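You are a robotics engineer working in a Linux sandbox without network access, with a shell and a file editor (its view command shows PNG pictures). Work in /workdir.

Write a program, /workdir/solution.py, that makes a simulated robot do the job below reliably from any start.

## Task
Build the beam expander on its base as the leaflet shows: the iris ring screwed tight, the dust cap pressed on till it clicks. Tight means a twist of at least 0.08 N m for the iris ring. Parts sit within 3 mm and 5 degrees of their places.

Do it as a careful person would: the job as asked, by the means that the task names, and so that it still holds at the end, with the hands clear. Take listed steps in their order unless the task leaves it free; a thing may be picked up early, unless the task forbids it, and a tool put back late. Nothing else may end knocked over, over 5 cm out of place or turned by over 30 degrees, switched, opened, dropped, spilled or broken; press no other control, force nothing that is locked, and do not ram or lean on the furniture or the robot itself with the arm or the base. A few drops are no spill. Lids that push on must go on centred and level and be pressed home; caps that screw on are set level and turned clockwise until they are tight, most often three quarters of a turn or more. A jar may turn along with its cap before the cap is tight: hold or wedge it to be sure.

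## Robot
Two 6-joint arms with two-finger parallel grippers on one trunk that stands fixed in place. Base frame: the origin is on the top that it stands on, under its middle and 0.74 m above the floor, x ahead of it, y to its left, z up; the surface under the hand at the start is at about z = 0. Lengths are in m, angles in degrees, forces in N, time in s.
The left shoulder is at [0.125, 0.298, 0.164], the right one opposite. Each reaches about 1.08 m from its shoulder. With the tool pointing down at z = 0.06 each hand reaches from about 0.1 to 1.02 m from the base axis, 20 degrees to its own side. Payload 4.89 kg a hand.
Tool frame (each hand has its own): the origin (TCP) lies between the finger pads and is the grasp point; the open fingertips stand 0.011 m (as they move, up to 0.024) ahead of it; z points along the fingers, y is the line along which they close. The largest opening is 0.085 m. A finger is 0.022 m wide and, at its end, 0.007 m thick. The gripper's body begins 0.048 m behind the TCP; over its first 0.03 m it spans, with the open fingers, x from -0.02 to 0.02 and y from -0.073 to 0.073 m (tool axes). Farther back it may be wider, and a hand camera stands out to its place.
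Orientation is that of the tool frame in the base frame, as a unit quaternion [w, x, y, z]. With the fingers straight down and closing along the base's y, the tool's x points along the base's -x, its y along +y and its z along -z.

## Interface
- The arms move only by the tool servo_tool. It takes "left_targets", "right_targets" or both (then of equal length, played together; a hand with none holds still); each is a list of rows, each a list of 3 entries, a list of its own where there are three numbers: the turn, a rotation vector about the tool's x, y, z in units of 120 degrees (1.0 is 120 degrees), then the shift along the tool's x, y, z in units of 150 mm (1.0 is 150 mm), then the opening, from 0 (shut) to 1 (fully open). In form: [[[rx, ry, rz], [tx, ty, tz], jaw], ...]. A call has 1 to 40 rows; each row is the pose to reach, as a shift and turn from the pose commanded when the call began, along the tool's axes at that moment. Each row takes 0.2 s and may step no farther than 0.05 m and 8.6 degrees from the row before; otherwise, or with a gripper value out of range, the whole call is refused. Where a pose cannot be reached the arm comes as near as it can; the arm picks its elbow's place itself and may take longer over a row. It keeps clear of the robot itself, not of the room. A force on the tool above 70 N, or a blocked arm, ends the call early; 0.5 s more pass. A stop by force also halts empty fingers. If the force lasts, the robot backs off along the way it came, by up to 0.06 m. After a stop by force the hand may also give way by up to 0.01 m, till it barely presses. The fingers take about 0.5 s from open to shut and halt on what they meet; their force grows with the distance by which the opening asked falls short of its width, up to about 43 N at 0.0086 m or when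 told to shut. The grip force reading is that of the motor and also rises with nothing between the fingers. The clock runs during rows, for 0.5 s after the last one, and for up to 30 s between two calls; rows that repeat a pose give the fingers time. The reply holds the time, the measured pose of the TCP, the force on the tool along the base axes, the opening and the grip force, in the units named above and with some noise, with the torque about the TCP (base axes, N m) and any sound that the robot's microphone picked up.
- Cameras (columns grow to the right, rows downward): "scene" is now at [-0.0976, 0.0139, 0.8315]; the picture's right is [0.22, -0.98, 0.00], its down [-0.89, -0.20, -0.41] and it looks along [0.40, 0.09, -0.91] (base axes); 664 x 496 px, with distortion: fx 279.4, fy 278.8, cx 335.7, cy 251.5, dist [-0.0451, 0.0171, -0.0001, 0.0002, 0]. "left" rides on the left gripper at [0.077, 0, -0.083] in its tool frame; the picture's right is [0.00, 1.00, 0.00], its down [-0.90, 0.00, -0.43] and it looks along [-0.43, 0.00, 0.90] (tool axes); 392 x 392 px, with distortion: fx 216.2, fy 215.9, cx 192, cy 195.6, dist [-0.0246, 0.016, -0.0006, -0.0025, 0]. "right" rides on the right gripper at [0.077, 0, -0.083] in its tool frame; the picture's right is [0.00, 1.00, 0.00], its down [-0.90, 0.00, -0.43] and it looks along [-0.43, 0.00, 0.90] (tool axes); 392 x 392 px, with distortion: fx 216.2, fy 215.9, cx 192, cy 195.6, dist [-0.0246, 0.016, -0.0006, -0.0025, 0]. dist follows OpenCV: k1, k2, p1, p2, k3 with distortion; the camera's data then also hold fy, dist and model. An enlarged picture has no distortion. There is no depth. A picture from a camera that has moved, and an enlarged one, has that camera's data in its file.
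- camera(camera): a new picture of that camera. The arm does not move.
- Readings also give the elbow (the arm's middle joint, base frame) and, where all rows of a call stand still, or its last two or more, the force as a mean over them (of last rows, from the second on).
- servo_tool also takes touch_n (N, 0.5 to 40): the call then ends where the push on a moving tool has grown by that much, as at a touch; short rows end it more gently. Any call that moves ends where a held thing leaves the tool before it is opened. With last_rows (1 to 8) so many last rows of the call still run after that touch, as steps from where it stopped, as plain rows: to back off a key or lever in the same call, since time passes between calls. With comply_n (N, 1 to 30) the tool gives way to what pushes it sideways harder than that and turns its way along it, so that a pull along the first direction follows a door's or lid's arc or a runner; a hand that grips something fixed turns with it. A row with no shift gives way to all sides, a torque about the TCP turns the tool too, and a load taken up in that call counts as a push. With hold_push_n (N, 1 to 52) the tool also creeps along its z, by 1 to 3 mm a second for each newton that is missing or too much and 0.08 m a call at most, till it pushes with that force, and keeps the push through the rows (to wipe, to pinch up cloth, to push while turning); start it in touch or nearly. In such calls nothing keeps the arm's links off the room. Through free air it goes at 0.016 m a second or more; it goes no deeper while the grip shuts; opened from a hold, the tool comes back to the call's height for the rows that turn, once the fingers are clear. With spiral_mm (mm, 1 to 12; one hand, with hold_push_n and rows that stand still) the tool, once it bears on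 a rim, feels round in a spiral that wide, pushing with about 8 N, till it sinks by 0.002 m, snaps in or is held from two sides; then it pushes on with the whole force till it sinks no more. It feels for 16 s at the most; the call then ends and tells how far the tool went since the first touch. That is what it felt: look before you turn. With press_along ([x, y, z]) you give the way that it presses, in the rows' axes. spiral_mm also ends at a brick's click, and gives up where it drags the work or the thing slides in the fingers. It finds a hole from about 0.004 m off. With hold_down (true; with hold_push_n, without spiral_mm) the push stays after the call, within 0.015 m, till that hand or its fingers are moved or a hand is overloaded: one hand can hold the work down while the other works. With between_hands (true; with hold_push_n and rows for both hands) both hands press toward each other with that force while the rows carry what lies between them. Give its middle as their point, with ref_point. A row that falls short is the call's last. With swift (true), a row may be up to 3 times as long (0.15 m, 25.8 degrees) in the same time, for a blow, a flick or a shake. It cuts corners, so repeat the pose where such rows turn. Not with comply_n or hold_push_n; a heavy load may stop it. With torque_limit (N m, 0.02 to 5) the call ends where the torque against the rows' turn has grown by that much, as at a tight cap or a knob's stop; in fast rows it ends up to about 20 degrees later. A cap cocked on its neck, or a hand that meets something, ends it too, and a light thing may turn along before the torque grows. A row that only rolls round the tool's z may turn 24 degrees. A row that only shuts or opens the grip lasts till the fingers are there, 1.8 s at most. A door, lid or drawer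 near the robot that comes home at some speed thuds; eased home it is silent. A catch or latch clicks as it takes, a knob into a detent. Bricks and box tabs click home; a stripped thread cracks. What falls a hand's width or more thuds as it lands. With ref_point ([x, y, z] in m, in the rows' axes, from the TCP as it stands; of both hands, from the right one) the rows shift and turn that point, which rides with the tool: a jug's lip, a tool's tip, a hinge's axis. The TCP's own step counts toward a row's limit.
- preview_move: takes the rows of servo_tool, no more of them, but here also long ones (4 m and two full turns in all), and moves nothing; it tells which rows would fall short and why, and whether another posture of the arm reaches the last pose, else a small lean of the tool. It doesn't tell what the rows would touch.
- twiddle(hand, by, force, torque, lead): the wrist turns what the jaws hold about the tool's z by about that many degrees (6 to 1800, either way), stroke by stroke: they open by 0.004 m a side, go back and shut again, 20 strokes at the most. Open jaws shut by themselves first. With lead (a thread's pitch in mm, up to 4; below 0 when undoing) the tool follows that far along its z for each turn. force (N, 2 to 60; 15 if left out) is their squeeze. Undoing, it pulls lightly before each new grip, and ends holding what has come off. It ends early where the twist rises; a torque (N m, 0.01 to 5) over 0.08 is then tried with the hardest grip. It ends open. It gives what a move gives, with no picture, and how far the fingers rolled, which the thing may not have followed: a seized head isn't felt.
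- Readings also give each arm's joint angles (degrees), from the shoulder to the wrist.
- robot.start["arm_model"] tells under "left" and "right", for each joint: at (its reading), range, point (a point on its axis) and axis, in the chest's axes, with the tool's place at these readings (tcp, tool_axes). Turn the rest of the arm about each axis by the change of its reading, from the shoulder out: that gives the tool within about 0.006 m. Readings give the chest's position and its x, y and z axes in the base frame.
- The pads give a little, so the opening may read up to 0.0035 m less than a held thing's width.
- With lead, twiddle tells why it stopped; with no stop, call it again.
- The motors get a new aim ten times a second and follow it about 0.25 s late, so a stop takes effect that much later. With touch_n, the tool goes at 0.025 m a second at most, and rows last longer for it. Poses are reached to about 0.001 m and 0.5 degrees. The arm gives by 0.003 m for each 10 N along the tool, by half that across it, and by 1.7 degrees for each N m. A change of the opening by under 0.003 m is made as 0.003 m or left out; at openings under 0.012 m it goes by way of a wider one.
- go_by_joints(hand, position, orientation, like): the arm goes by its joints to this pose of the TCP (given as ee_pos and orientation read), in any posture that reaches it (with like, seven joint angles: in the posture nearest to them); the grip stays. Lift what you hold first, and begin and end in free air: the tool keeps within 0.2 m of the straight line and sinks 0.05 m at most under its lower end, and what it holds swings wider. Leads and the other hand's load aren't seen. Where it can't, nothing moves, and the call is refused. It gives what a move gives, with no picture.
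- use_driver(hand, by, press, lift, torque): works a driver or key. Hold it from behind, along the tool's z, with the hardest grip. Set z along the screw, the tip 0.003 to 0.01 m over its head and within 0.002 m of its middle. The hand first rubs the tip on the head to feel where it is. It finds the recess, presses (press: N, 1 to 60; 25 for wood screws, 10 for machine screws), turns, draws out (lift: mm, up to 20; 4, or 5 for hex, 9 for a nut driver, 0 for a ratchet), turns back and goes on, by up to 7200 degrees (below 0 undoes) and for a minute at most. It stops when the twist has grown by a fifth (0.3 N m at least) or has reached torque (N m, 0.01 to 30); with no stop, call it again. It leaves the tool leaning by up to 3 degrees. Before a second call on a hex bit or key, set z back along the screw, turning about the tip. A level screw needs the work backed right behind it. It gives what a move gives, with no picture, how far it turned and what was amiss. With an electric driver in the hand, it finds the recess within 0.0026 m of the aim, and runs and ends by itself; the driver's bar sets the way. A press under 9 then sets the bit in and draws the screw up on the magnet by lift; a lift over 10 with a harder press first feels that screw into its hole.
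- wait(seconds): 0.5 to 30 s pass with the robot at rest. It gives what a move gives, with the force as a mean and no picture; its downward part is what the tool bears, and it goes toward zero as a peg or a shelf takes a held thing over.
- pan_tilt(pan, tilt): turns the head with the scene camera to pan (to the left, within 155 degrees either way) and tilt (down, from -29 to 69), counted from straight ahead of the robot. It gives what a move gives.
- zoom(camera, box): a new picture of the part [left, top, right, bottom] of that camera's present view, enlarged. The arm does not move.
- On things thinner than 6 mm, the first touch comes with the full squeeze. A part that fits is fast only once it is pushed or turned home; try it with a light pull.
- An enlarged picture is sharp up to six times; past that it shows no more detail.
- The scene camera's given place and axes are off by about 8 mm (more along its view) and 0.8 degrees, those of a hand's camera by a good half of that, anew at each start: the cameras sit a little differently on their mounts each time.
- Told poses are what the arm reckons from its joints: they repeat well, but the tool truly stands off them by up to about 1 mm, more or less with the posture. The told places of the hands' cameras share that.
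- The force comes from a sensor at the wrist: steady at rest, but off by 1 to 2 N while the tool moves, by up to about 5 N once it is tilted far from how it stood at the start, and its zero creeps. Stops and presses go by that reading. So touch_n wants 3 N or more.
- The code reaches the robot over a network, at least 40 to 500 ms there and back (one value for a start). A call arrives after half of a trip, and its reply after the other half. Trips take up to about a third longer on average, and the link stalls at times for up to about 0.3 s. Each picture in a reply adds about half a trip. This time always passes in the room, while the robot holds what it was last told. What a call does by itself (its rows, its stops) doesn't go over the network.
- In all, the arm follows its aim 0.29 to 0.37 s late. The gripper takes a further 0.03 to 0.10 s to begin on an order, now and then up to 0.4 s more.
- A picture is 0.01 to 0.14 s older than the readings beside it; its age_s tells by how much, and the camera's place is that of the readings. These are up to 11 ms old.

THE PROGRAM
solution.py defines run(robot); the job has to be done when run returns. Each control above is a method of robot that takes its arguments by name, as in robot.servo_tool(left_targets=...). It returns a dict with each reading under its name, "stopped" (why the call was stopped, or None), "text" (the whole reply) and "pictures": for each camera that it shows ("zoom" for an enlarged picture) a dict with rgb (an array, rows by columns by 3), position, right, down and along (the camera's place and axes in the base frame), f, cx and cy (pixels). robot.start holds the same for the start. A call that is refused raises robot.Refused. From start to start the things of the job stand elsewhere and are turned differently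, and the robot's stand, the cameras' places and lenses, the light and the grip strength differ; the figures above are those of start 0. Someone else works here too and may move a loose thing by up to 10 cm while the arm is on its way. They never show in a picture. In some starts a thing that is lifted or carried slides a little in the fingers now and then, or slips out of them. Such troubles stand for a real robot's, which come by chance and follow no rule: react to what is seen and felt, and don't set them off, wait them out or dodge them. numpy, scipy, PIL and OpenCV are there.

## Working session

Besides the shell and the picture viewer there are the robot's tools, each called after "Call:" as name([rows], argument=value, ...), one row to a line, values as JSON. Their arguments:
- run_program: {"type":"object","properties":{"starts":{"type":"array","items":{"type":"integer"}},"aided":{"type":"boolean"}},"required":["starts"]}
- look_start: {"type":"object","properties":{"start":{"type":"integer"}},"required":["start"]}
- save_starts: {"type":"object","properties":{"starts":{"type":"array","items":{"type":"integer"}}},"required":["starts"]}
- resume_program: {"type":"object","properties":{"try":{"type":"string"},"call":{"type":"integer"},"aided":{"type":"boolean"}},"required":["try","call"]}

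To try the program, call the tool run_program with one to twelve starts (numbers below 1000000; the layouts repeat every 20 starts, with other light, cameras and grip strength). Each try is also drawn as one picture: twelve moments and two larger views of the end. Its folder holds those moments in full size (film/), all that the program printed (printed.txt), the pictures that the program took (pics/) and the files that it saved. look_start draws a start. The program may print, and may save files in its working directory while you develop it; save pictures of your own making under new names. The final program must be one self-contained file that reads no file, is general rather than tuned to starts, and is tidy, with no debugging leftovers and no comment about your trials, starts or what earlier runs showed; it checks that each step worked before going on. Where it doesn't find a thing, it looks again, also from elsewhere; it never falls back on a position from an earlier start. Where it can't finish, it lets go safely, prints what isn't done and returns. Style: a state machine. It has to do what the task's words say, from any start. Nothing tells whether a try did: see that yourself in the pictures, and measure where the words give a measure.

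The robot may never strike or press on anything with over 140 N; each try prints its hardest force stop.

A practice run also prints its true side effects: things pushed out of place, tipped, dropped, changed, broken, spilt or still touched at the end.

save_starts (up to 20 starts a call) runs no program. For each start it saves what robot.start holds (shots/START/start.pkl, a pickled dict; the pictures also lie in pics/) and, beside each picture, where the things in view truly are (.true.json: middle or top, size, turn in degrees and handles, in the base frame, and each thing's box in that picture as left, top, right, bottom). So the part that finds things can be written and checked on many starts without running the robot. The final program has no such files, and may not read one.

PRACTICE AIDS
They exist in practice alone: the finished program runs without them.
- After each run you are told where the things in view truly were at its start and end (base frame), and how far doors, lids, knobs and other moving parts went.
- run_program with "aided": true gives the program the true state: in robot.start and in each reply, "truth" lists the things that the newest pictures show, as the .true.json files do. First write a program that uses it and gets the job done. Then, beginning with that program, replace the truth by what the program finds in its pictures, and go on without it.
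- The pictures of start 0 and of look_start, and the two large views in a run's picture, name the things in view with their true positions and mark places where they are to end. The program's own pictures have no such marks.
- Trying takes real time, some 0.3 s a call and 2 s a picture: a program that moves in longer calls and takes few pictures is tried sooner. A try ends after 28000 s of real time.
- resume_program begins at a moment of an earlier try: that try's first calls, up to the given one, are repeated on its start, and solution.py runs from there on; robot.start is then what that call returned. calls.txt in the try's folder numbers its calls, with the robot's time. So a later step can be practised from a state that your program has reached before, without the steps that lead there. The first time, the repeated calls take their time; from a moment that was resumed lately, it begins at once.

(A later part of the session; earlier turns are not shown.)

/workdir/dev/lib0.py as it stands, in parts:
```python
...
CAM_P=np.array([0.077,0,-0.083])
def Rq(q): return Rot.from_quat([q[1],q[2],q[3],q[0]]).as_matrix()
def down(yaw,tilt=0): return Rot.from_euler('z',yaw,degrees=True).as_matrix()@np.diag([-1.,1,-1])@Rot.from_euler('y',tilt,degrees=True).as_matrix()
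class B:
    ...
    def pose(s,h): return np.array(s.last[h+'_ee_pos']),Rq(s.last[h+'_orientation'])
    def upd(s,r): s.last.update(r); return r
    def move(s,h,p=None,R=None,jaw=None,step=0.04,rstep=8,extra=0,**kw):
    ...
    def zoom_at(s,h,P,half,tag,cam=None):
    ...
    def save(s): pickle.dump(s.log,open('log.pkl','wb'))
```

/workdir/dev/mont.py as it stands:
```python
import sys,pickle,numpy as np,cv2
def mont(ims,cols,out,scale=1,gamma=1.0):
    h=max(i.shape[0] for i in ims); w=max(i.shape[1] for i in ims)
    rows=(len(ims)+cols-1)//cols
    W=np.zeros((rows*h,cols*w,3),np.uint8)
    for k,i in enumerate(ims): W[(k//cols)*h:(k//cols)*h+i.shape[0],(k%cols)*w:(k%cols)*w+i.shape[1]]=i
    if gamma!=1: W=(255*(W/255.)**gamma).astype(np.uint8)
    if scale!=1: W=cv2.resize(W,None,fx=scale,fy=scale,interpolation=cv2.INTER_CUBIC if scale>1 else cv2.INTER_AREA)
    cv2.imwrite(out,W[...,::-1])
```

View /workdir/pics/a.png

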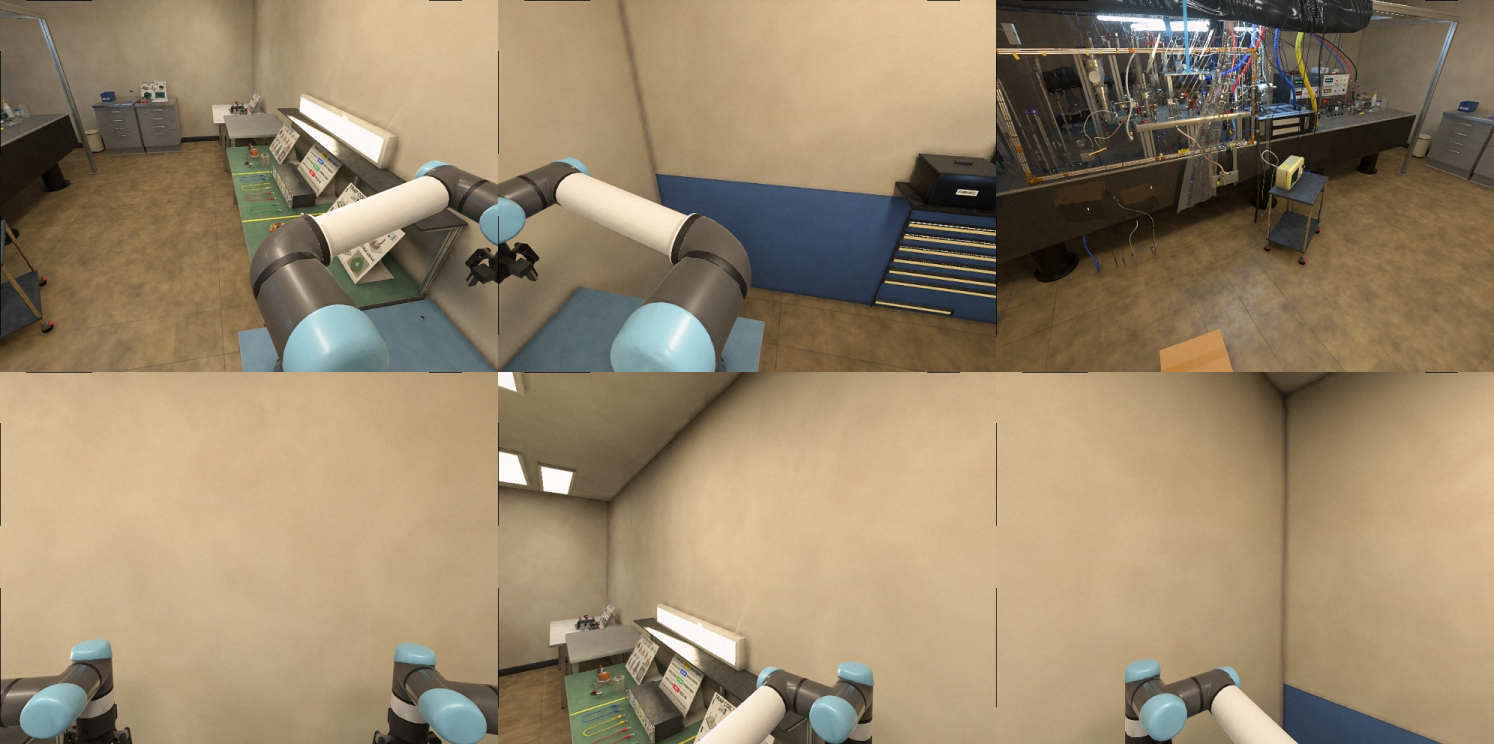

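```bash
cd /workdir/dev && python3 - <<'EOF'
import pickle,numpy as np
from lib0 import *
for s in range(0,20,3):
    d=pickle.load(open(f'../shots/{s}/start.pkl','rb'))
    for h in ('left','right'):
        c=d['pictures'][h]; R=Rq(d[h+'_orientation']); p=np.array(d[h+'_ee_pos'])
        print(s,h,np.round(R.T@(c['position']-p),4),np.round(R.T@c['along'],4),c['f'],c['cx'],c['cy'])
EOF
cat > e4.py <<'EOF'
def run(robot):
    b=B(robot); T={o['name']:np.array(o['centre']) for o in robot.start['truth']}
    base=T['fibre port base'].copy(); base[2]=0.054
    b.move('right',[0.40,-0.45,0.35],down(0)); b.move('left',[0.4,0.45,0.35],down(0))
    for h,sg in (('right',1),('left',-1)):
        def view(P,yaw,dist,tilt,half,tag):
            R=down(yaw,tilt)
            p=P-R@(CAM_P+dist*np.array([-0.4314,0,0.9022]))
            b.move(h,p,R,extra=3)
            b.zoom_at(h,P,half,tag); b.log[-1]['q']=b.last[h+'_joint angles']
        b.move(h,[base[0],base[1],0.27],down(sg*60))
        for yaw,dist,tilt in ((60,.2,0),(0,.2,0),(-40,.2,0),(120,.2,0),(160,.2,0),(60,.15,0),(60,.27,0),(60,.17,20),(60,.17,-15),(0,.15,0),(120,.15,0)):
            view(base,sg*yaw,dist,tilt,0.036,'base')
        # pure rolls
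        for dz,yaw in ((.07,0),(.07,60),(.07,120),(.07,165),(.07,-40),(.13,60),(.04,60)):
            b.move(h,base+[0,0,dz],down(sg*yaw),extra=3); b.zoom_at(h,base,0.036,'roll'); b.log[-1]['q']=b.last[h+'_joint angles']
        if h=='right':
            for d in (0.0002,0.0002,0.0002,-0.0002,-0.0002,0.0005,-0.0005,0.001,-0.001):
                for ax in (0,):
                    t=np.zeros(3); t[ax]=d
                    p0=b.pose(h)[0]
                    b.upd(robot.servo_tool(right_targets=[[[0,0,0],list(t/.15),1]]*2))
                    p1=b.pose(h)[0]; b.upd(robot.wait(seconds=1)); p2=b.pose(h)[0]
                    R=b.pose(h)[1]
                    print('small',d,np.round(R.T@(p1-p0)*1000,2),np.round(R.T@(p2-p0)*1000,2))
                    b.zoom_at(h,base,0.036,'small')
        b.move(h,[base[0],base[1],0.3],down(sg*60))
        b.move(h,[0.40,-0.45*sg,0.35],down(0))
    b.save()
EOF
cat lib0.py e4.py > ../solution.py
```

```text
0 left [ 0.0776  0.0008 -0.0826] [-0.4316 -0.0016  0.9021] 216.2 192.0 195.6
0 right [ 0.078   0.0002 -0.0825] [-0.4313 -0.0011  0.9022] 216.2 192.0 195.6
3 left [ 0.077  -0.0006 -0.0828] [-0.4303  0.      0.9027] 216.2 192.0 195.6
3 right [ 0.0762 -0.001  -0.0827] [-0.4302  0.0014  0.9028] 216.2 192.0 195.6
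6 left [ 0.0766 -0.0006 -0.0827] [-4.310e-01  2.000e-04  9.024e-01] 216.2 192.0 195.6
6 right [ 0.076  -0.0001 -0.0826] [-4.307e-01  2.000e-04  9.024e-01] 216.2 192.0 195.6
9 left [ 0.0774  0.0004 -0.0827] [-4.294e-01 -6.000e-04  9.031e-01] 216.2 192.0 195.6
9 right [ 0.0778 -0.0001 -0.0825] [-4.300e-01  4.000e-04  9.028e-01] 216.2 192.0 195.6
12 left [ 0.0769  0.0005 -0.0828] [-4.297e-01  8.000e-04  9.029e-01] 216.2 192.0 195.6
12 right [ 0.0776  0.0001 -0.0828] [-4.299e-01  1.000e-04  9.028e-01] 216.2 192.0 195.6
15 left [ 0.0778 -0.0001 -0.0827] [-4.308e-01  1.000e-04  9.024e-01] 216.2 192.0 195.6
15 right [ 0.0779 -0.0007 -0.0826] [-4.303e-01  5.000e-04  9.028e-01] 216.2 192.0 195.6
18 left [ 0.0776 -0.0002 -0.0828] [-0.4304 -0.0015  0.9026] 216.2 192.0 195.6
18 right [ 0.0766 -0.0011 -0.0826] [-0.4294 -0.0011  0.9031] 216.2 192.0 195.6
```

Call:
run_program(starts=[3,5], aided=true)

```text
start 3: the program ran to its end; ended at 159 s after 107 calls; force stops 0; side effects: none; picture: runs/006_start3/film.png
truly, at the start (base frame, m): fibre port base middle [0.277, -0.005, 0.027], turned 106.0 degrees; cage rod middle [0.373, 0.2, 0.067], turned -102.0 degrees; cage rod middle [0.365, 0.167, 0.067], turned -102.0 degrees; cage rod middle [0.358, 0.133, 0.067], turned -102.0 degrees; cage rod middle [0.351, 0.1, 0.067], turned -102.0 degrees; green lens cell middle [0.169, 0.078, 0.007], turned 119.0 degrees; short lens tube middle [0.248, 0.233, 0.008], turned -56.0 degrees; red cage plate middle [0.204, 0.139, 0.006], turned -7.0 degrees; gold waveplate cell middle [0.161, -0.072, 0.007], turned -58.0 degrees; long lens tube middle [0.402, -0.082, 0.015], turned -102.0 degrees; blue cage plate middle [0.27, -0.318, 0.006], turned -37.0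 degrees; purple lens cell middle [0.189, -0.242, 0.007], turned -55.0 degrees; short lens tube middle [0.139, -0.122, 0.008], turned 84.0 degrees; silver end plate middle [0.393, 0.001, 0.01], turned -148.0 degrees; iris ring middle [0.347, -0.162, 0.011], turned 109.0 degrees; dust cap middle [0.292, -0.166, 0.007], turned -177.0 degrees
truly, at the end (base frame, m): fibre port base middle [0.277, -0.005, 0.027], turned 106.0 degrees; cage rod middle [0.373, 0.2, 0.067], turned -102.0 degrees; cage rod middle [0.365, 0.167, 0.067], turned -102.0 degrees; cage rod middle [0.358, 0.133, 0.067], turned -102.0 degrees; cage rod middle [0.351, 0.1, 0.067], turned -102.0 degrees; green lens cell middle [0.169, 0.078, 0.007], turned 119.0 degrees; short lens tube middle [0.248, 0.233, 0.008], turned -56.0 degrees; red cage plate middle [0.204, 0.139, 0.006], turned -7.0 degrees; gold waveplate cell middle [0.161, -0.072, 0.007], turned -58.0 degrees; long lens tube middle [0.402, -0.082, 0.015], turned -102.0 degrees; blue cage plate middle [0.27, -0.318, 0.006], turned -37.0 degrees; purple lens cell middle [0.189, -0.242, 0.007], turned -55.0 degrees; short lens tube middle [0.139, -0.122, 0.008], turned 84.0 degrees; silver end plate middle [0.393, 0.001, 0.01], turned -148.0 degrees; iris ring middle [0.347, -0.162, 0.011], turned 109.0 degrees; dust cap middle [0.292, -0.166, 0.007], turned -177.0 degrees
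6 0.1  0.1 ] F [0.6, 0.3, 0.4] M [-0.04, 0.11, 0.0] w 0.0851 0.0 None []
32 base 3.79 times; it has an f, cx an (392, 392, 3)
left t 119.0 err mm [-0.66 -0.09  0.11] deg [ 0.04 -0.16  0.25] F [0.3, 0.5, -0.3] M [-0.04, 0.05, -0.01] w 0.0851 0.1 None []
33 base 6.02 times; it has an f, cx an (392, 392, 3)
left t 121.0 err mm [-0.56  0.22 -0.58] deg [ 0.05  0.07 -0.1 ] F [0.2, 0.7, 0.3] M [-0.1, 0.02, -0.01] w 0.0851 0.1 None []
34 base 4.24 times; it has an f, cx an (392, 392, 3)
left t 123.4 err mm [ 1.14 -0.31  0.98] deg [-0.16  0.08 -0.18] F [1.0, -0.1, -0.5] M [0.0, 0.16, 0.0] w 0.0851 0.0 None []
35 base 4.29 times; it has an f, cx an (392, 392, 3)
left t 126.3 err mm [-0.59  0.2  -0.23] deg [ 0.23 -0.34  0.23] F [0.1, 0.5, 0.0] M [-0.06, 0.03, -0.02] w 0.0851 0.0 None []
36 base 3.75 times; it has an f, cx an (392, 392, 3)
left t 130.9 err mm [ 0.04 -0.26  0.17] deg [ 0.08  0.31 -0.16] F [0.6, 1.1, -0.4] M [-0.12, 0.1, 0.0] w 0.0851 0.0 None []
37 base 3.79 times; it has an f, cx an (392, 392, 3)
left t 135.5 err mm [ 0.2 -0.3 -0.4] deg [-0.46 -0.23  0.11] F [0.5, 0.7, -0.4] M [-0.08, 0.07, -0.02] w 0.0851 0.0 None []
38 roll 4.29 times; it has an f, cx an (392, 392, 3)
left t 138.4 err mm [-0.2  0.1 -0.2] deg [ 0.02  0.26 -0.26] F [0.4, 0.0, 0.4] M [0.03, 0.08, -0.02] w 0.0851 0.0 None []
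39 roll 4.33 times; it has an f, cx an (392, 392, 3)
left t 141.4 err mm [-0.3 -0.1  0.5] deg [ 0.23 -0.4   0.26] F [0.9, 0.3, -0.3] M [-0.03, 0.13, -0.01] w 0.0851 0.1 None []
40 roll 4.29 times; it has an f, cx an (392, 392, 3)
left t 144.0 err mm [ 0.4 -0.3 -0.7] deg [ 0.2   0.26 -0.18] F [0.3, 0.0, 0.2] M [0.0, 0.05, -0.01] w 0.0851 0.0 None []
41 roll 4.24 times; it has an f, cx an (392, 392, 3)
left t 146.4 err mm [-0.4  0.1  0.2] deg [2.400e-01 9.000e-02 9.791e+01] F [0.2, 0.2, 0.1] M [-0.01, 0.06, -0.01] w 0.0851 0.0 None []
42 roll 4.29 times; it has an f, cx an (392, 392, 3)
left t 152.0 err mm [-0.2  0.3  0. ] deg [-0.02 -0.26 -0.  ] F [0.3, 0.8, -1.0] M [-0.12, 0.06, -0.03] w 0.0851 0.1 None []
43 roll 5.65 times; it has an f, cx an (392, 392, 3)
left t 154.0 err mm [-0.8 -0.6 -0.4] deg [-0.02 -0.26 -0.  ] F [-0.2, 0.3, 0.2] M [-0.02, 0.0, 0.0] w 0.0851 0.1 None []
44 roll 3.60 times; it has an f, cx an (392, 392, 3)
left t 155.9 err mm [2.2 0.1 0.3] deg [-0.08  0.31 -0.  ] F [0.3, 0.1, -0.6] M [-0.01, 0.05, -0.01] w 0.0851 0.1 None []
left t 159.0 err mm [-1.5  0.2  1.1] deg [-0.23  0.11  0.34] F [-0.1, 0.0, 0.1] M [0.03, 0.0, 0.0] w 0.0851 0.0 None []

start 5: the program ran to its end; ended at 162 s after 107 calls; force stops 0; side effects: none; picture: runs/006_start5/film.png
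truly, at the start (base frame, m): fibre port base middle [0.338, -0.043, 0.027], turned -87.0 degrees; cage rod middle [0.387, 0.212, 0.067], turned -119.0 degrees; cage rod middle [0.371, 0.182, 0.067], turned -119.0 degrees; cage rod middle [0.355, 0.152, 0.067], turned -119.0 degrees; cage rod middle [0.338, 0.123, 0.067], turned -119.0 degrees; green lens cell middle [0.265, -0.3, 0.007], turned 10.0 degrees; short lens tube middle [0.158, 0.236, 0.008], turned 18.0 degrees; red cage plate middle [0.312, 0.353, 0.006], turned 162.0 degrees; gold waveplate cell middle [0.151, -0.108, 0.007], turned -114.0 degrees; long lens tube middle [0.489, -0.349, 0.015], turned 8.0 degrees; blue cage plate middle [0.288, -0.201, 0.006], turned -120.0 degrees; purple lens cell middle [0.233, -0.076, 0.007], turned -30.0 degrees; short lens tube middle [0.392, -0.239, 0.008], turned 33.0 degrees; silver end plate middle [0.167, 0.15, 0.01], turned 114.0 degrees; iris ring middle [0.431, -0.147, 0.011], turned 147.0 degrees; dust cap middle [0.437, 0.037, 0.007], turned 73.0 degrees
truly, at the end (base frame, m): fibre port base middle [0.338, -0.043, 0.027], turned -87.0 degrees; cage rod middle [0.387, 0.212, 0.067], turned -119.0 degrees; cage rod middle [0.371, 0.182, 0.067], turned -119.0 degrees; cage rod middle [0.355, 0.152, 0.067], turned -119.0 degrees; cage rod middle [0.338, 0.123, 0.067], turned -119.0 degrees; green lens cell middle [0.265, -0.3, 0.007], turned 10.0 degrees; short lens tube middle [0.158, 0.236, 0.008], turned 18.0 degrees; red cage plate middle [0.312, 0.353, 0.006], turned 162.0 degrees; gold waveplate cell middle [0.151, -0.108, 0.007], turned -114.0 degrees; long lens tube middle [0.489, -0.349, 0.015], turned 8.0 degrees; blue cage plate middle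 [0.288, -0.201, 0.006], turned -120.0 degrees; purple lens cell middle [0.233, -0.076, 0.007], turned -30.0 degrees; short lens tube middle [0.392, -0.239, 0.008], turned 33.0 degrees; silver end plate middle [0.167, 0.15, 0.01], turned 114.0 degrees; iris ring middle [0.431, -0.147, 0.011], turned 147.0 degrees; dust cap middle [0.437, 0.037, 0.007], turned 73.0 degrees
M [-0.02, -0.04, 0.01] w 0.0853 0.0 None []
32 base 3.79 times; it has an f, cx an (392, 392, 3)
left t 120.8 err mm [-0.56 -0.09  0.01] deg [ 0.1  -0.06  0.1 ] F [-0.1, 1.0, -0.4] M [-0.14, -0.03, 0.01] w 0.0853 0.1 None []
33 base 6.02 times; it has an f, cx an (392, 392, 3)
left t 122.8 err mm [ 0.64 -0.78 -0.28] deg [-0.19 -0.34 -0.09] F [0.0, 1.1, 0.2] M [-0.13, -0.01, 0.03] w 0.0853 0.1 None []
34 base 4.25 times; it has an f, cx an (392, 392, 3)
left t 125.3 err mm [-0.16  0.39  0.48] deg [-0.03  0.54 -0.23] F [-0.2, 0.5, -1.0] M [-0.11, -0.07, -0.01] w 0.0853 0.0 None []
35 base 4.29 times; it has an f, cx an (392, 392, 3)
left t 128.3 err mm [0.11 0.4  0.07] deg [ 0.   -0.46  0.34] F [-0.1, 0.4, -0.3] M [-0.05, -0.03, 0.01] w 0.0853 0.1 None []
36 base 3.76 times; it has an f, cx an (392, 392, 3)
left t 133.0 err mm [ 0.24 -0.56 -0.23] deg [-0.06  0.1  -0.25] F [0.1, 0.5, -0.3] M [-0.06, 0.02, 0.01] w 0.0853 0.0 None []
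37 base 3.75 times; it has an f, cx an (392, 392, 3)
left t 137.7 err mm [-0.3  0.4 -0.1] deg [ 0.    0.   -0.11] F [-0.3, 0.2, -0.8] M [-0.01, -0.05, 0.0] w 0.0853 0.0 None []
38 roll 4.29 times; it has an f, cx an (392, 392, 3)
left t 140.7 err mm [-0.3  0.4  0.4] deg [-0.1   0.06  0.16] F [-0.3, 0.5, -0.6] M [-0.06, -0.03, 0.01] w 0.0853 0.0 None []
39 roll 4.29 times; it has an f, cx an (392, 392, 3)
left t 143.8 err mm [ 0.4 -0.2  0.2] deg [ 0.2   0.11 -0.1 ] F [-0.3, 0.3, -0.2] M [-0.06, -0.05, -0.01] w 0.0853 0.1 None []
40 roll 4.29 times; it has an f, cx an (392, 392, 3)
left t 146.4 err mm [ 0.4 -0.2  0. ] deg [ 0.24 -0.08  0.06] F [-0.3, 0.3, 0.0] M [-0.04, -0.04, 0.0] w 0.0853 0.0 None []
41 roll 4.29 times; it has an f, cx an (392, 392, 3)
left t 148.9 err mm [-0.6 -1.4 -0.3] deg [ 1.000e-02 -4.100e-01  9.976e+01] F [0.0, 0.2, -0.5] M [-0.02, 0.0, 0.0] w 0.0853 0.1 None []
42 roll 4.29 times; it has an f, cx an (392, 392, 3)
left t 154.5 err mm [-0.2  0.4  0.3] deg [-0.02 -0.26 -0.  ] F [-0.2, 0.2, -0.3] M [-0.02, -0.03, -0.01] w 0.0853 0.1 None []
43 roll 5.65 times; it has an f, cx an (392, 392, 3)
left t 156.6 err mm [-0.7 -0.3 -0.6] deg [-0.08  0.31 -0.  ] F [-0.3, 0.5, 0.1] M [-0.07, -0.04, 0.0] w 0.0853 0.1 None []
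44 roll 3.60 times; it has an f, cx an (392, 392, 3)
left t 158.7 err mm [-0.6  0.4  0.8] deg [-0.06 -0.1  -0.  ] F [-0.5, 0.2, -0.9] M [-0.04, -0.08, -0.01] w 0.0853 0.0 None []
left t 162.0 err mm [ 0.1  0.3 -0.9] deg [-0.46 -0.23  0.  ] F [-0.1, 0.4, -0.2] M [-0.05, -0.03, 0.0] w 0.0853 0.0 None []
```

```bash
cd /workdir/dev; grep small ../runs/006_start3/printed.txt | grep -v times; python3 - <<'EOF'
import pickle,numpy as np
from lib0 import *
from mont import *
L=pickle.load(open('../runs/006_start3/log.pkl','rb'))
for l in L[:8]+L[18:27]+L[27:31]:
    c=l['pic'];R=l['R'];p=l['p']
    print(l['hand'],l['tag'],np.round(R.T@(c['position']-p),4),np.round(R.T@c['along'],4),np.round(R.T@c['right'],4),c['f'],c['cx'],c['cy'],c['age_s'],l['q'])
L5=pickle.load(open('../runs/006_start5/log.pkl','rb'))
mont([l['pic']['rgb'] for l in L5[:5]+L5[27:32]+L[27:32]],5,'../pics/a.png',scale=0.8)
EOF
```

```text
small 0.0002 [-0.  -0.  -0.1] [-0.  -0.  -0.1]
small 0.0002 [0. 0. 0.] [0. 0. 0.]
small 0.0002 [0. 0. 0.] [0. 0. 0.]
small -0.0002 [0. 0. 0.] [0. 0. 0.]
small -0.0002 [0. 0. 0.] [0. 0. 0.]
small 0.0005 [0. 0. 0.] [0. 0. 0.]
small -0.0005 [0. 0. 0.] [0. 0. 0.]
small 0.001 [0. 0. 0.] [0. 0. 0.]
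small -0.001 [0. 0. 0.] [0. 0. 0.]
right base [ 0.0776 -0.0008 -0.0823] [-4.315e-01 -3.000e-04  9.022e-01] [-0.0000e+00  1.0001e+00  4.0000e-04] 1083.5 203.2 203.9 0.019 [45.4, -0.1, 0.0, 120.0, 119.9, 89.7, -14.6]
right base [ 0.0767 -0.0008 -0.0826] [-0.4294 -0.0011  0.9031] [-1.4e-03  1.0e+00  5.0e-04] 1081.2 200.7 203.9 0.035 [46.6, 0.5, 0.0, 119.5, 120.3, 90.0, 46.3]
right base [ 0.0762 -0.0002 -0.0827] [-4.303e-01  4.000e-04  9.027e-01] [-6.e-04  1.e+00 -6.e-04] 1081.2 200.7 198.8 0.028 [47.1, 1.6, 0.0, 118.4, 120.1, 90.2, 87.5]
right base [ 0.0777  0.0003 -0.083 ] [-4.305e-01 -6.000e-04  9.026e-01] [-7.e-04  1.e+00  3.e-04] 1081.2 200.7 198.8 0.033 [44.5, 0.5, 0.0, 119.4, 119.9, 89.8, -75.6]
right base [ 0.0776  0.0007 -0.0826] [-4.305e-01 -9.000e-04  9.027e-01] [-7.0000e-04  1.0001e+00  6.0000e-04] 1081.2 195.7 198.8 0.036 [44.9, 1.4, 0.0, 118.5, 120.0, 90.3, -115.2]
right base [ 0.0777 -0.0005 -0.0826] [-4.310e-01 -7.000e-04  9.023e-01] [-9.000e-04  9.999e-01  3.000e-04] 818.8 193.5 196.2 0.043 [46.0, 6.7, 0.0, 120.4, 126.9, 90.0, -14.1]
right base [ 0.0775 -0.0005 -0.0823] [-4.308e-01 -5.000e-04  9.025e-01] [-3.000e-04  9.999e-01  3.000e-04] 1300.8 204.7 196.4 0.025 [44.5, -8.4, 0.0, 117.4, 108.8, 90.0, -15.6]
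right base [ 0.0777 -0.0011 -0.0826] [-4.326e-01  3.000e-04  9.017e-01] [ 2.e-04  1.e+00 -2.e-04] 919.2 195.3 196.2 0.031 [48.5, 17.2, 0.0, 102.0, 99.7, 93.9, -10.6]Traceback (most recent call last):
  File "<stdin>", line 7, in <module>
KeyError: 'q'
```

View /workdir/pics/a.png

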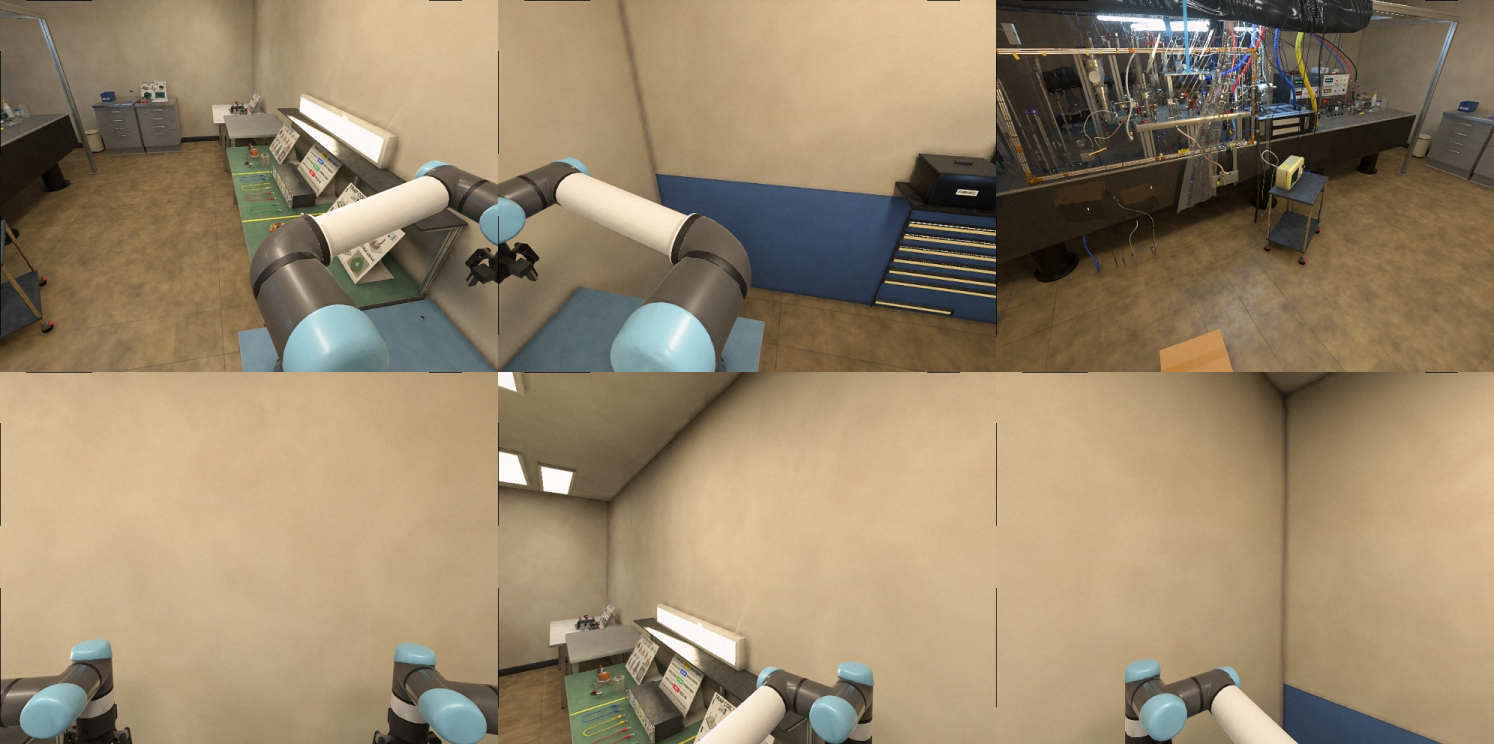

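```bash
cd /workdir/dev && cat > e5.py <<'EOF'
def run(robot):
    b=B(robot); h='right'
    b.move('right',[0.30,-0.05,0.2],down(0),extra=3)
    def step(t,n=2,rv=(0,0,0),**kw):
        r=b.upd(robot.servo_tool(right_targets=[[list(np.array(rv)/120),list(np.array(t)/150),1]]*n,**kw))
        return r
    def seq(name,ts,**kw):
        p0,R=b.pose(h); cum=np.zeros(3); print('--',name)
        for t in ts:
            r=step(t,**kw); cum+=t
            print(np.round(cum,2),np.round(R.T@(b.pose(h)[0]-p0)*1000,2)+0,r['t'],r['stopped'] or '')
    X,Y,Z=np.eye(3)
    seq('x',[.3*X]*10+[-.3*X]*10)
    seq('z',[.5*Z]*5+[-.5*Z]*5)
    seq('big',[3*X,-3*X,3*X,-2.7*X,3*Y,-2.7*Y,10*Z,-10*Z+.3*X,10*Z,-10*Z+.3*X,10*Z,-10*Z+.3*X,10*Z,-10*Z+.3*Y,10*Z,-10*Z+.3*Y])
    seq('touch',[.3*X]*6+[5*Z,-5*Z+.3*X,5*Z+.3*Y],touch_n=5)
    print(b.last['text'])
EOF
cat lib0.py e5.py > ../solution.py
```

```text
(no output)
```

Call:
run_program(starts=[3])

```text
start 3: the program ran to its end; ended at 62 s after 56 calls; force stops 0; side effects: none; picture: runs/007_start3/film.png
truly, at the start (base frame, m): fibre port base middle [0.277, -0.005, 0.027], turned 106.0 degrees; cage rod middle [0.373, 0.2, 0.067], turned -102.0 degrees; cage rod middle [0.365, 0.167, 0.067], turned -102.0 degrees; cage rod middle [0.358, 0.133, 0.067], turned -102.0 degrees; cage rod middle [0.351, 0.1, 0.067], turned -102.0 degrees; green lens cell middle [0.169, 0.078, 0.007], turned 119.0 degrees; short lens tube middle [0.248, 0.233, 0.008], turned -56.0 degrees; red cage plate middle [0.204, 0.139, 0.006], turned -7.0 degrees; gold waveplate cell middle [0.161, -0.072, 0.007], turned -58.0 degrees; long lens tube middle [0.402, -0.082, 0.015], turned -102.0 degrees; blue cage plate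 middle [0.27, -0.318, 0.006], turned -37.0 degrees; purple lens cell middle [0.189, -0.242, 0.007], turned -55.0 degrees; short lens tube middle [0.139, -0.122, 0.008], turned 84.0 degrees; silver end plate middle [0.393, 0.001, 0.01], turned -148.0 degrees; iris ring middle [0.347, -0.162, 0.011], turned 109.0 degrees; dust cap middle [0.292, -0.166, 0.007], turned -177.0 degrees
truly, at the end (base frame, m): fibre port base middle [0.277, -0.005, 0.027], turned 106.0 degrees; cage rod middle [0.373, 0.2, 0.067], turned -102.0 degrees; cage rod middle [0.365, 0.167, 0.067], turned -102.0 degrees; cage rod middle [0.358, 0.133, 0.067], turned -102.0 degrees; cage rod middle [0.351, 0.1, 0.067], turned -102.0 degrees; green lens cell middle [0.169, 0.078, 0.007], turned 119.0 degrees; short lens tube middle [0.248, 0.233, 0.008], turned -56.0 degrees; red cage plate middle [0.204, 0.139, 0.006], turned -7.0 degrees; gold waveplate cell middle [0.161, -0.072, 0.007], turned -58.0 degrees; long lens tube middle [0.402, -0.082, 0.015], turned -102.0 degrees; blue cage plate middle [0.27, -0.318, 0.006], turned -37.0 degrees; purple lens cell middle [0.189, -0.242, 0.007], turned -55.0 degrees; short lens tube middle [0.139, -0.122, 0.008], turned 84.0 degrees; silver end plate middle [0.393, 0.001, 0.01], turned -148.0 degrees; iris ring middle [0.347, -0.162, 0.011], turned 109.0 degrees; dust cap middle [0.292, -0.166, 0.007], turned -177.0 degrees
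] [ 1.8 -0.1 -0.1] 11.8 
[2.7 0.  0. ] [ 1.8 -0.1 -0.1] 12.8 
[3. 0. 0.] [ 3.1 -0.1  0.1] 13.9 
[2.7 0.  0. ] [ 3.  -0.1  0.1] 15.0 
[2.4 0.  0. ] [1.7 0.  0.1] 16.1 
[2.1 0.  0. ] [1.8 0.  0.1] 17.2 
[1.8 0.  0. ] [1.8 0.  0.1] 18.2 
[1.5 0.  0. ] [ 1.  -0.1  0.1] 19.3 
[1.2 0.  0. ] [ 1.1 -0.1  0.1] 20.4 
[0.9 0.  0. ] [ 1.1 -0.1  0.1] 21.4 
[0.6 0.  0. ] [ 1.1 -0.1  0.1] 22.5 
[0.3 0.  0. ] [-0.1 -0.2  0.5] 23.6 
[-0.  0.  0.] [-0.1 -0.2  0.5] 24.6 
-- z
[0.  0.  0.5] [0. 0. 0.] 25.7 
[0. 0. 1.] [0.  0.2 0.9] 26.8 
[0.  0.  1.5] [0.  0.2 0.8] 27.9 
[0. 0. 2.] [0.  0.4 1.8] 28.9 
[0.  0.  2.5] [0.  0.4 1.7] 30.0 
[0. 0. 2.] [0.  0.4 1.7] 31.1 
[0.  0.  1.5] [-0.1  0.   0.6] 32.2 
[0. 0. 1.] [-0.1  0.   0.6] 33.3 
[0.  0.  0.5] [ 0.1  0.3 -0.3] 34.3 
[0. 0. 0.] [ 0.1  0.3 -0.2] 35.4 
-- big
[3. 0. 0.] [ 3.2 -0.2  0. ] 36.5 
[0. 0. 0.] [-0.1 -0.2  0. ] 37.5 
[3. 0. 0.] [ 3.3 -0.3  0. ] 38.6 
[0.3 0.  0. ] [ 0.3 -0.2  0.2] 39.7 
[0.3 3.  0. ] [0.1 3.  0. ] 40.7 
[0.3 0.3 0. ] [ 0.1 -0.2  0. ] 41.8 
[ 0.3  0.3 10. ] [0.2 0.1 9.9] 42.9 
[0.6 0.3 0. ] [ 0.2 -0.1 -1. ] 43.9 
[ 0.6  0.3 10. ] [ 0.1 -0.3  9.3] 45.0 
[0.9 0.3 0. ] [ 1.  -0.1 -0.4] 46.1 
[ 0.9  0.3 10. ] [ 1.3 -0.1  9.4] 47.1 
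[1.2 0.3 0. ] [ 1.2 -0.1 -0.1] 48.2 
[ 1.2  0.3 10. ] [ 1.1 -0.2  9.6] 49.3 
[1.2 0.6 0. ] [ 1.3  1.  -0.2] 50.4 
[ 1.2  0.6 10. ] [1.2 0.8 9.4] 51.4 
[1.2 0.9 0. ] [ 1.6  0.6 -0.5] 52.5 
-- touch
[0.3 0.  0. ] [0.  0.  0.2] 53.5 
[0.6 0.  0. ] [0.  0.  0.2] 54.6 
[0.9 0.  0. ] [0.  0.  0.2] 55.7 
[1.2 0.  0. ] [0.9 0.1 0.2] 56.7 
[1.5 0.  0. ] [0.9 0.1 0.2] 57.8 
[1.8 0.  0. ] [0.9 0.1 0.2] 58.9 
[1.8 0.  5. ] [0.81 0.2  4.8 ] 60.0 
[2.1 0.  0. ] [1.9 0.5 0.5] 61.0 
[2.1 0.3 5. ] [1.91 0.4  5.  ] 62.1 
t: 62.1
left_ee_pos: [0.5073, 0.2399, 0.2879]
left_orientation: [0.0, 0.0, 1.0, 0.0]
left_wrist_force: [0.1, 0.0, 0.1]
left_moment: [0.0, 0.03, -0.01]
left_width: 0.0851
left_gripper_force: 0.1
left_joint angles: [5.8, -3.3, 0.0, 101.9, 98.6, 90.0, 5.8]
left_elbow: [0.0351, 0.4159, 0.5881]
right_ee_pos: [0.2964, -0.0488, 0.1953]
right_orientation: [0.0, 0.0, 1.0, 0.0]
right_wrist_force: [-0.3, 0.4, 0.4]
right_moment: [-0.06, -0.04, 0.02]
right_width: 0.0851
right_gripper_force: 0.0
right_joint angles: [39.8, -5.8, 0.0, 118.3, 112.4, 90.1, 39.8]
right_elbow: [0.0219, -0.4421, 0.587]
right joints allow a turn about the tool's z of: [130.0, -210.0]
chest position: [0.0001, 0.0001, 0.164]
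chest axes: [[1.0, 0.0, 0.0], [0.0, 1.0, 0.0], [0.0, 0.0, 1.0]]
head pan, tilt: [-0.4, 65.7]
```

```bash
cd /workdir; cat $(ls -d runs/*|tail -1)/printed.txt | head -64
```

```text
right t 3.2 err mm [-0.1  0.1  0.1] deg [0. 0. 0.] F [0.5, 0.2, 0.4] M [-0.03, 0.06, 0.01] w 0.0851 0.0 None []
-- x
[0.3 0.  0. ] [-0.1  0.   0. ] 4.3 
[0.6 0.  0. ] [-0.1  0.   0. ] 5.4 
[0.9 0.  0. ] [0.9 0.  0. ] 6.4 
[1.2 0.  0. ] [0.8 0.  0. ] 7.5 
[1.5 0.  0. ] [0.8 0.  0. ] 8.6 
[1.8 0.  0. ] [ 1.9 -0.1 -0.1] 9.6 
[2.1 0.  0. ] [ 1.8 -0.1  0. ] 10.7 
[2.4 0.  0. ] [ 1.8 -0.1 -0.1] 11.8 
[2.7 0.  0. ] [ 1.8 -0.1 -0.1] 12.8 
[3. 0. 0.] [ 3.1 -0.1  0.1] 13.9 
[2.7 0.  0. ] [ 3.  -0.1  0.1] 15.0 
[2.4 0.  0. ] [1.7 0.  0.1] 16.1 
[2.1 0.  0. ] [1.8 0.  0.1] 17.2 
[1.8 0.  0. ] [1.8 0.  0.1] 18.2 
[1.5 0.  0. ] [ 1.  -0.1  0.1] 19.3 
[1.2 0.  0. ] [ 1.1 -0.1  0.1] 20.4 
[0.9 0.  0. ] [ 1.1 -0.1  0.1] 21.4 
[0.6 0.  0. ] [ 1.1 -0.1  0.1] 22.5 
[0.3 0.  0. ] [-0.1 -0.2  0.5] 23.6 
[-0.  0.  0.] [-0.1 -0.2  0.5] 24.6 
-- z
[0.  0.  0.5] [0. 0. 0.] 25.7 
[0. 0. 1.] [0.  0.2 0.9] 26.8 
[0.  0.  1.5] [0.  0.2 0.8] 27.9 
[0. 0. 2.] [0.  0.4 1.8] 28.9 
[0.  0.  2.5] [0.  0.4 1.7] 30.0 
[0. 0. 2.] [0.  0.4 1.7] 31.1 
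[0.  0.  1.5] [-0.1  0.   0.6] 32.2 
[0. 0. 1.] [-0.1  0.   0.6] 33.3 
[0.  0.  0.5] [ 0.1  0.3 -0.3] 34.3 
[0. 0. 0.] [ 0.1  0.3 -0.2] 35.4 
-- big
[3. 0. 0.] [ 3.2 -0.2  0. ] 36.5 
[0. 0. 0.] [-0.1 -0.2  0. ] 37.5 
[3. 0. 0.] [ 3.3 -0.3  0. ] 38.6 
[0.3 0.  0. ] [ 0.3 -0.2  0.2] 39.7 
[0.3 3.  0. ] [0.1 3.  0. ] 40.7 
[0.3 0.3 0. ] [ 0.1 -0.2  0. ] 41.8 
[ 0.3  0.3 10. ] [0.2 0.1 9.9] 42.9 
[0.6 0.3 0. ] [ 0.2 -0.1 -1. ] 43.9 
[ 0.6  0.3 10. ] [ 0.1 -0.3  9.3] 45.0 
[0.9 0.3 0. ] [ 1.  -0.1 -0.4] 46.1 
[ 0.9  0.3 10. ] [ 1.3 -0.1  9.4] 47.1 
[1.2 0.3 0. ] [ 1.2 -0.1 -0.1] 48.2 
[ 1.2  0.3 10. ] [ 1.1 -0.2  9.6] 49.3 
[1.2 0.6 0. ] [ 1.3  1.  -0.2] 50.4 
[ 1.2  0.6 10. ] [1.2 0.8 9.4] 51.4 
[1.2 0.9 0. ] [ 1.6  0.6 -0.5] 52.5 
-- touch
[0.3 0.  0. ] [0.  0.  0.2] 53.5 
[0.6 0.  0. ] [0.  0.  0.2] 54.6 
[0.9 0.  0. ] [0.  0.  0.2] 55.7 
[1.2 0.  0. ] [0.9 0.1 0.2] 56.7 
[1.5 0.  0. ] [0.9 0.1 0.2] 57.8 
[1.8 0.  0. ] [0.9 0.1 0.2] 58.9 
[1.8 0.  5. ] [0.81 0.2  4.8 ] 60.0 
[2.1 0.  0. ] [1.9 0.5 0.5] 61.0 
[2.1 0.3 5. ] [1.91 0.4  5.  ] 62.1 
t: 62.1
left_ee_pos: [0.5073, 0.2399, 0.2879]
left_orientation: [0.0, 0.0, 1.0, 0.0]
left_wrist_force: [0.1, 0.0, 0.1]
```

```bash
cd /workdir/dev && cat > meas0.py <<'EOF'
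# per-view PnP from the four dark holes, then bundle
import pickle,sys,numpy as np,cv2
from scipy.optimize import least_squares
from lib0 import *
def camR(c):
    M=np.array([c['right'],c['down'],c['along']]).T; U,_,V=np.linalg.svd(M); return U@V
def proj(c,R,p,P):
    q=(P-p)@R; return np.stack([c['cx']+c['f']*q[...,0]/q[...,2],c['cy']+c['f']*q[...,1]/q[...,2]],-1)
def holes(l,B,yaw):
    c=l['pic']; g=cv2.GaussianBlur(c['rgb'].astype(np.float32).mean(2)**0.6,(0,0),1.0)
    H=np.array([[15,15,0],[-15,15,0],[-15,-15,0],[15,-15,0]])*1e-3@Rot.from_euler('z',yaw,degrees=True).as_matrix().T+B
    R=camR(c); a=np.linspace(0,2*np.pi,40,endpoint=False); cir=np.stack([np.cos(a),np.sin(a),0*a],1)
    def samp(U): return cv2.remap(g,U[...,0].astype(np.float32),U[...,1].astype(np.float32),cv2.INTER_LINEAR,borderMode=cv2.BORDER_REPLICATE)
    Ui=proj(c,R,c['position'],H[:,None]+cir*.0026);Uo=proj(c,R,c['position'],H[:,None]+cir*.0038)
    best=max(((samp(Uo+d)-samp(Ui+d)).mean(),d) for d in [(x,y) for x in range(-50,51,2) for y in range(-50,51,2)])
    out=[]
    for k in range(4):
        u0=proj(c,R,c['position'],H[k]); e=proj(c,R,c['position'],H[k]+cir*.001)-u0; u=u0+best[1]
        for it in range(3):
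            rs=np.linspace(2.3,4.0,52); pr=samp(u+e[:,None]*rs[None,:,None]); d=np.gradient(pr,axis=1); i=d.argmax(1); r=rs[i]
            A=np.c_[e*0+cir[:,:2],np.ones(40)]; w=np.ones(40)
            for _ in range(5):
                x=np.linalg.lstsq(A*w[:,None],r*w,rcond=None)[0]; w=1/(1+((r-A@x)/.08)**2)**.5
            u=u+e[0]*x[0]+e[10]*x[1]
        out.append([*u,x[2]])
    return np.array(out)
for run,B,yaw in (('006_start3',[.277,-.005,.053],106),('006_start5',[.338,-.043,.053],-87)):
  L=pickle.load(open(f'../runs/{run}/log.pkl','rb'))
  for h in ('right','left'):
    V=[l for l in L if l['hand']==h and l['tag']!='small']
    O=[holes(l,np.array(B),yaw) for l in V]
    print(run,h,'hole r',np.round(np.mean([o[:,2] for o in O]),3))
    for mode in ('cam','tcp'):
        def res(x):
            H=np.array([[15,15,0],[-15,15,0],[-15,-15,0],[15,-15,0]])*1e-3@Rot.from_euler('z',x[3],degrees=True).as_matrix().T+x[:3]*1e-3
            r=[]
            for l,o in zip(V,O):
                c=l['pic'];R=camR(c); p=c['position']
                if mode=='tcp': p=l['p']+R@np.array([[0,1,0],[-.9026,0,-.4305],[-.4305,0,.9026]])@np.array([.077,0,-.0827])
                Rt=R@Rot.from_rotvec(x[7:10],degrees=True).as_matrix(); pt=p+R@x[4:7]*1e-3
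                r.append((proj(c,Rt,pt,H)-o[:,:2])*((H-pt)@Rt)[:,2:]/c['f']*1e3)
            return np.array(r)
        s=least_squares(lambda x:res(x).ravel(),np.r_[np.array(B)*1e3,yaw,np.zeros(6)],loss='soft_l1',f_scale=.1)
        print('  ',mode,np.round(s.x,2),'rms',np.round(np.sqrt((s.fun**2).mean()),3))
        print('     ',np.round(res(s.x).mean(1),2).tolist())
EOF
python3 meas0.py
```

```text
006_start3 right hole r 3.244
   cam [ 2.7766e+02 -6.5100e+00  5.2810e+01  1.0630e+02  2.2900e+00 -2.8200e+00
  7.5700e+00  1.0000e-01 -3.6000e-01  9.0000e-02] rms 0.162
      [[-0.0, 0.04], [-0.02, 0.03], [-0.12, 0.04], [-0.13, -0.33], [0.14, -0.21], [-0.07, 0.21], [-0.02, 0.09], [0.15, -0.06], [-0.04, -0.07], [-0.18, 0.08], [0.07, 0.13], [0.14, -0.14], [0.04, -0.0], [0.2, 0.05], [-0.03, 0.06], [-0.23, -0.21], [0.07, -0.01], [-0.0, -0.03]]
   tcp [ 2.7728e+02 -5.6800e+00  5.3220e+01  1.0628e+02  2.1800e+00 -2.5200e+00
  7.2400e+00  1.3000e-01 -3.3000e-01  1.0000e-01] rms 0.139
      [[-0.12, -0.08], [-0.16, -0.18], [0.02, -0.01], [-0.03, 0.02], [0.11, -0.21], [0.12, 0.1], [0.11, 0.02], [-0.12, -0.06], [0.1, -0.1], [0.04, 0.03], [0.1, 0.1], [-0.09, 0.05], [0.04, 0.12], [-0.03, 0.08], [0.12, -0.1], [-0.12, -0.08], [-0.01, 0.12], [-0.05, -0.12]]
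006_start3 left hole r 3.116
   cam [ 2.7748e+02 -5.8200e+00  5.2660e+01  1.0679e+02 -2.4200e+00  8.8000e-01
  1.2000e-01 -4.5000e-01  1.8000e-01 -1.1000e-01] rms 0.133
      [[0.05, 0.02], [-0.08, 0.1], [0.11, -0.04], [0.02, 0.2], [-0.01, -0.25], [-0.01, 0.01], [0.0, 0.02], [-0.09, 0.01], [0.11, 0.03], [0.03, -0.01], [0.02, 0.03], [-0.02, 0.01], [0.03, -0.11], [-0.1, 0.29], [-0.08, -0.36], [-0.04, -0.05], [-0.03, -0.14], [0.02, 0.01]]
   tcp [ 2.7766e+02 -5.1900e+00  5.3860e+01  1.0709e+02 -2.7700e+00  1.1800e+00
 -6.2000e-01 -5.5000e-01  2.7000e-01 -3.9000e-01] rms 0.14
      [[0.12, -0.15], [-0.07, -0.02], [0.0, 0.02], [0.0, 0.28], [-0.03, -0.25], [-0.27, 0.18], [-0.02, 0.02], [-0.03, 0.01], [-0.07, 0.02], [-0.03, 0.1], [0.14, 0.17], [0.1, -0.05], [0.04, -0.1], [-0.01, -0.04], [-0.12, -0.24], [0.15, 0.12], [0.02, 0.02], [0.07, -0.14]]
006_start5 right hole r 3.219
   cam [ 3.3743e+02 -4.0930e+01  5.5830e+01 -8.6000e+01  1.9900e+00 -1.7000e-01
 -3.6400e+00  6.5000e-01  6.2000e-01 -1.4000e+00] rms 0.663
      [[-0.32, -0.35], [0.06, 0.01], [-0.02, -0.05], [-0.05, -0.19], [-0.2, -0.42], [-0.19, -0.05], [0.19, 0.62], [0.44, -0.35], [1.33, -0.11], [-0.02, -1.25], [0.72, 0.43], [-0.05, 0.14], [-0.2, 0.34], [0.85, 0.42], [-0.31, 0.06], [-0.1, -0.23], [-0.31, -0.46], [-0.2, 1.06]]
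   tcp [ 3.3784e+02 -4.1800e+01  5.7260e+01 -8.6310e+01  1.8900e+00  2.0000e-01
 -4.5700e+00  5.4000e-01  6.3000e-01 -1.1000e+00] rms 0.67
      [[-0.21, -0.4], [-0.14, -0.05], [0.11, -0.12], [0.06, 0.16], [-0.08, -0.4], [-0.09, 0.03], [0.2, 0.68], [0.79, -0.33], [0.98, -0.03], [-0.08, -1.32], [0.8, 0.39], [0.15, -0.26], [-0.31, 0.34], [0.56, 0.62], [-0.37, 0.04], [-0.15, -0.46], [-0.44, -0.44], [-0.25, 1.17]]
006_start5 left hole r 3.229
   cam [338.33 -41.78  52.56 -86.48   1.49   1.6    2.52   0.49   0.54  -0.7 ] rms 0.127
      [[0.05, -0.05], [0.1, 0.0], [-0.2, -0.28], [-0.03, -0.01], [-0.09, -0.1], [0.05, -0.14], [0.03, 0.04], [-0.16, 0.07], [-0.02, 0.18], [0.07, 0.02], [-0.01, 0.19], [0.02, -0.08], [-0.08, -0.08], [0.11, 0.09], [-0.02, 0.1], [-0.25, -0.08], [0.02, 0.05], [0.06, -0.04]]
   tcp [338.15 -42.56  52.94 -86.64   1.39   2.27   2.16   0.6    0.51  -0.56] rms 0.113
      [[0.04, 0.06], [-0.19, -0.18], [-0.06, -0.06], [0.17, 0.07], [-0.14, 0.07], [0.21, -0.07], [0.05, 0.03], [0.09, -0.01], [0.1, -0.01], [-0.0, 0.1], [-0.07, 0.02], [-0.07, -0.01], [-0.02, 0.03], [-0.01, 0.03], [-0.14, 0.14], [0.02, -0.04], [-0.02, -0.08], [-0.0, -0.11]]
```

```bash
cd /workdir/dev && python3 - <<'EOF'
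from mont import *
L=pickle.load(open('../runs/006_start3/log.pkl','rb'))
L5=pickle.load(open('../runs/006_start5/log.pkl','rb'))
mont([l['pic']['rgb'] for l in [L5[i] for i in (0,6,8,9,13,27,29,31,35,33)]+[L[i] for i in (27,29,31,35,33)]],5,'../pics/a.png',scale=0.8)
EOF
```

```text
(no output)
```

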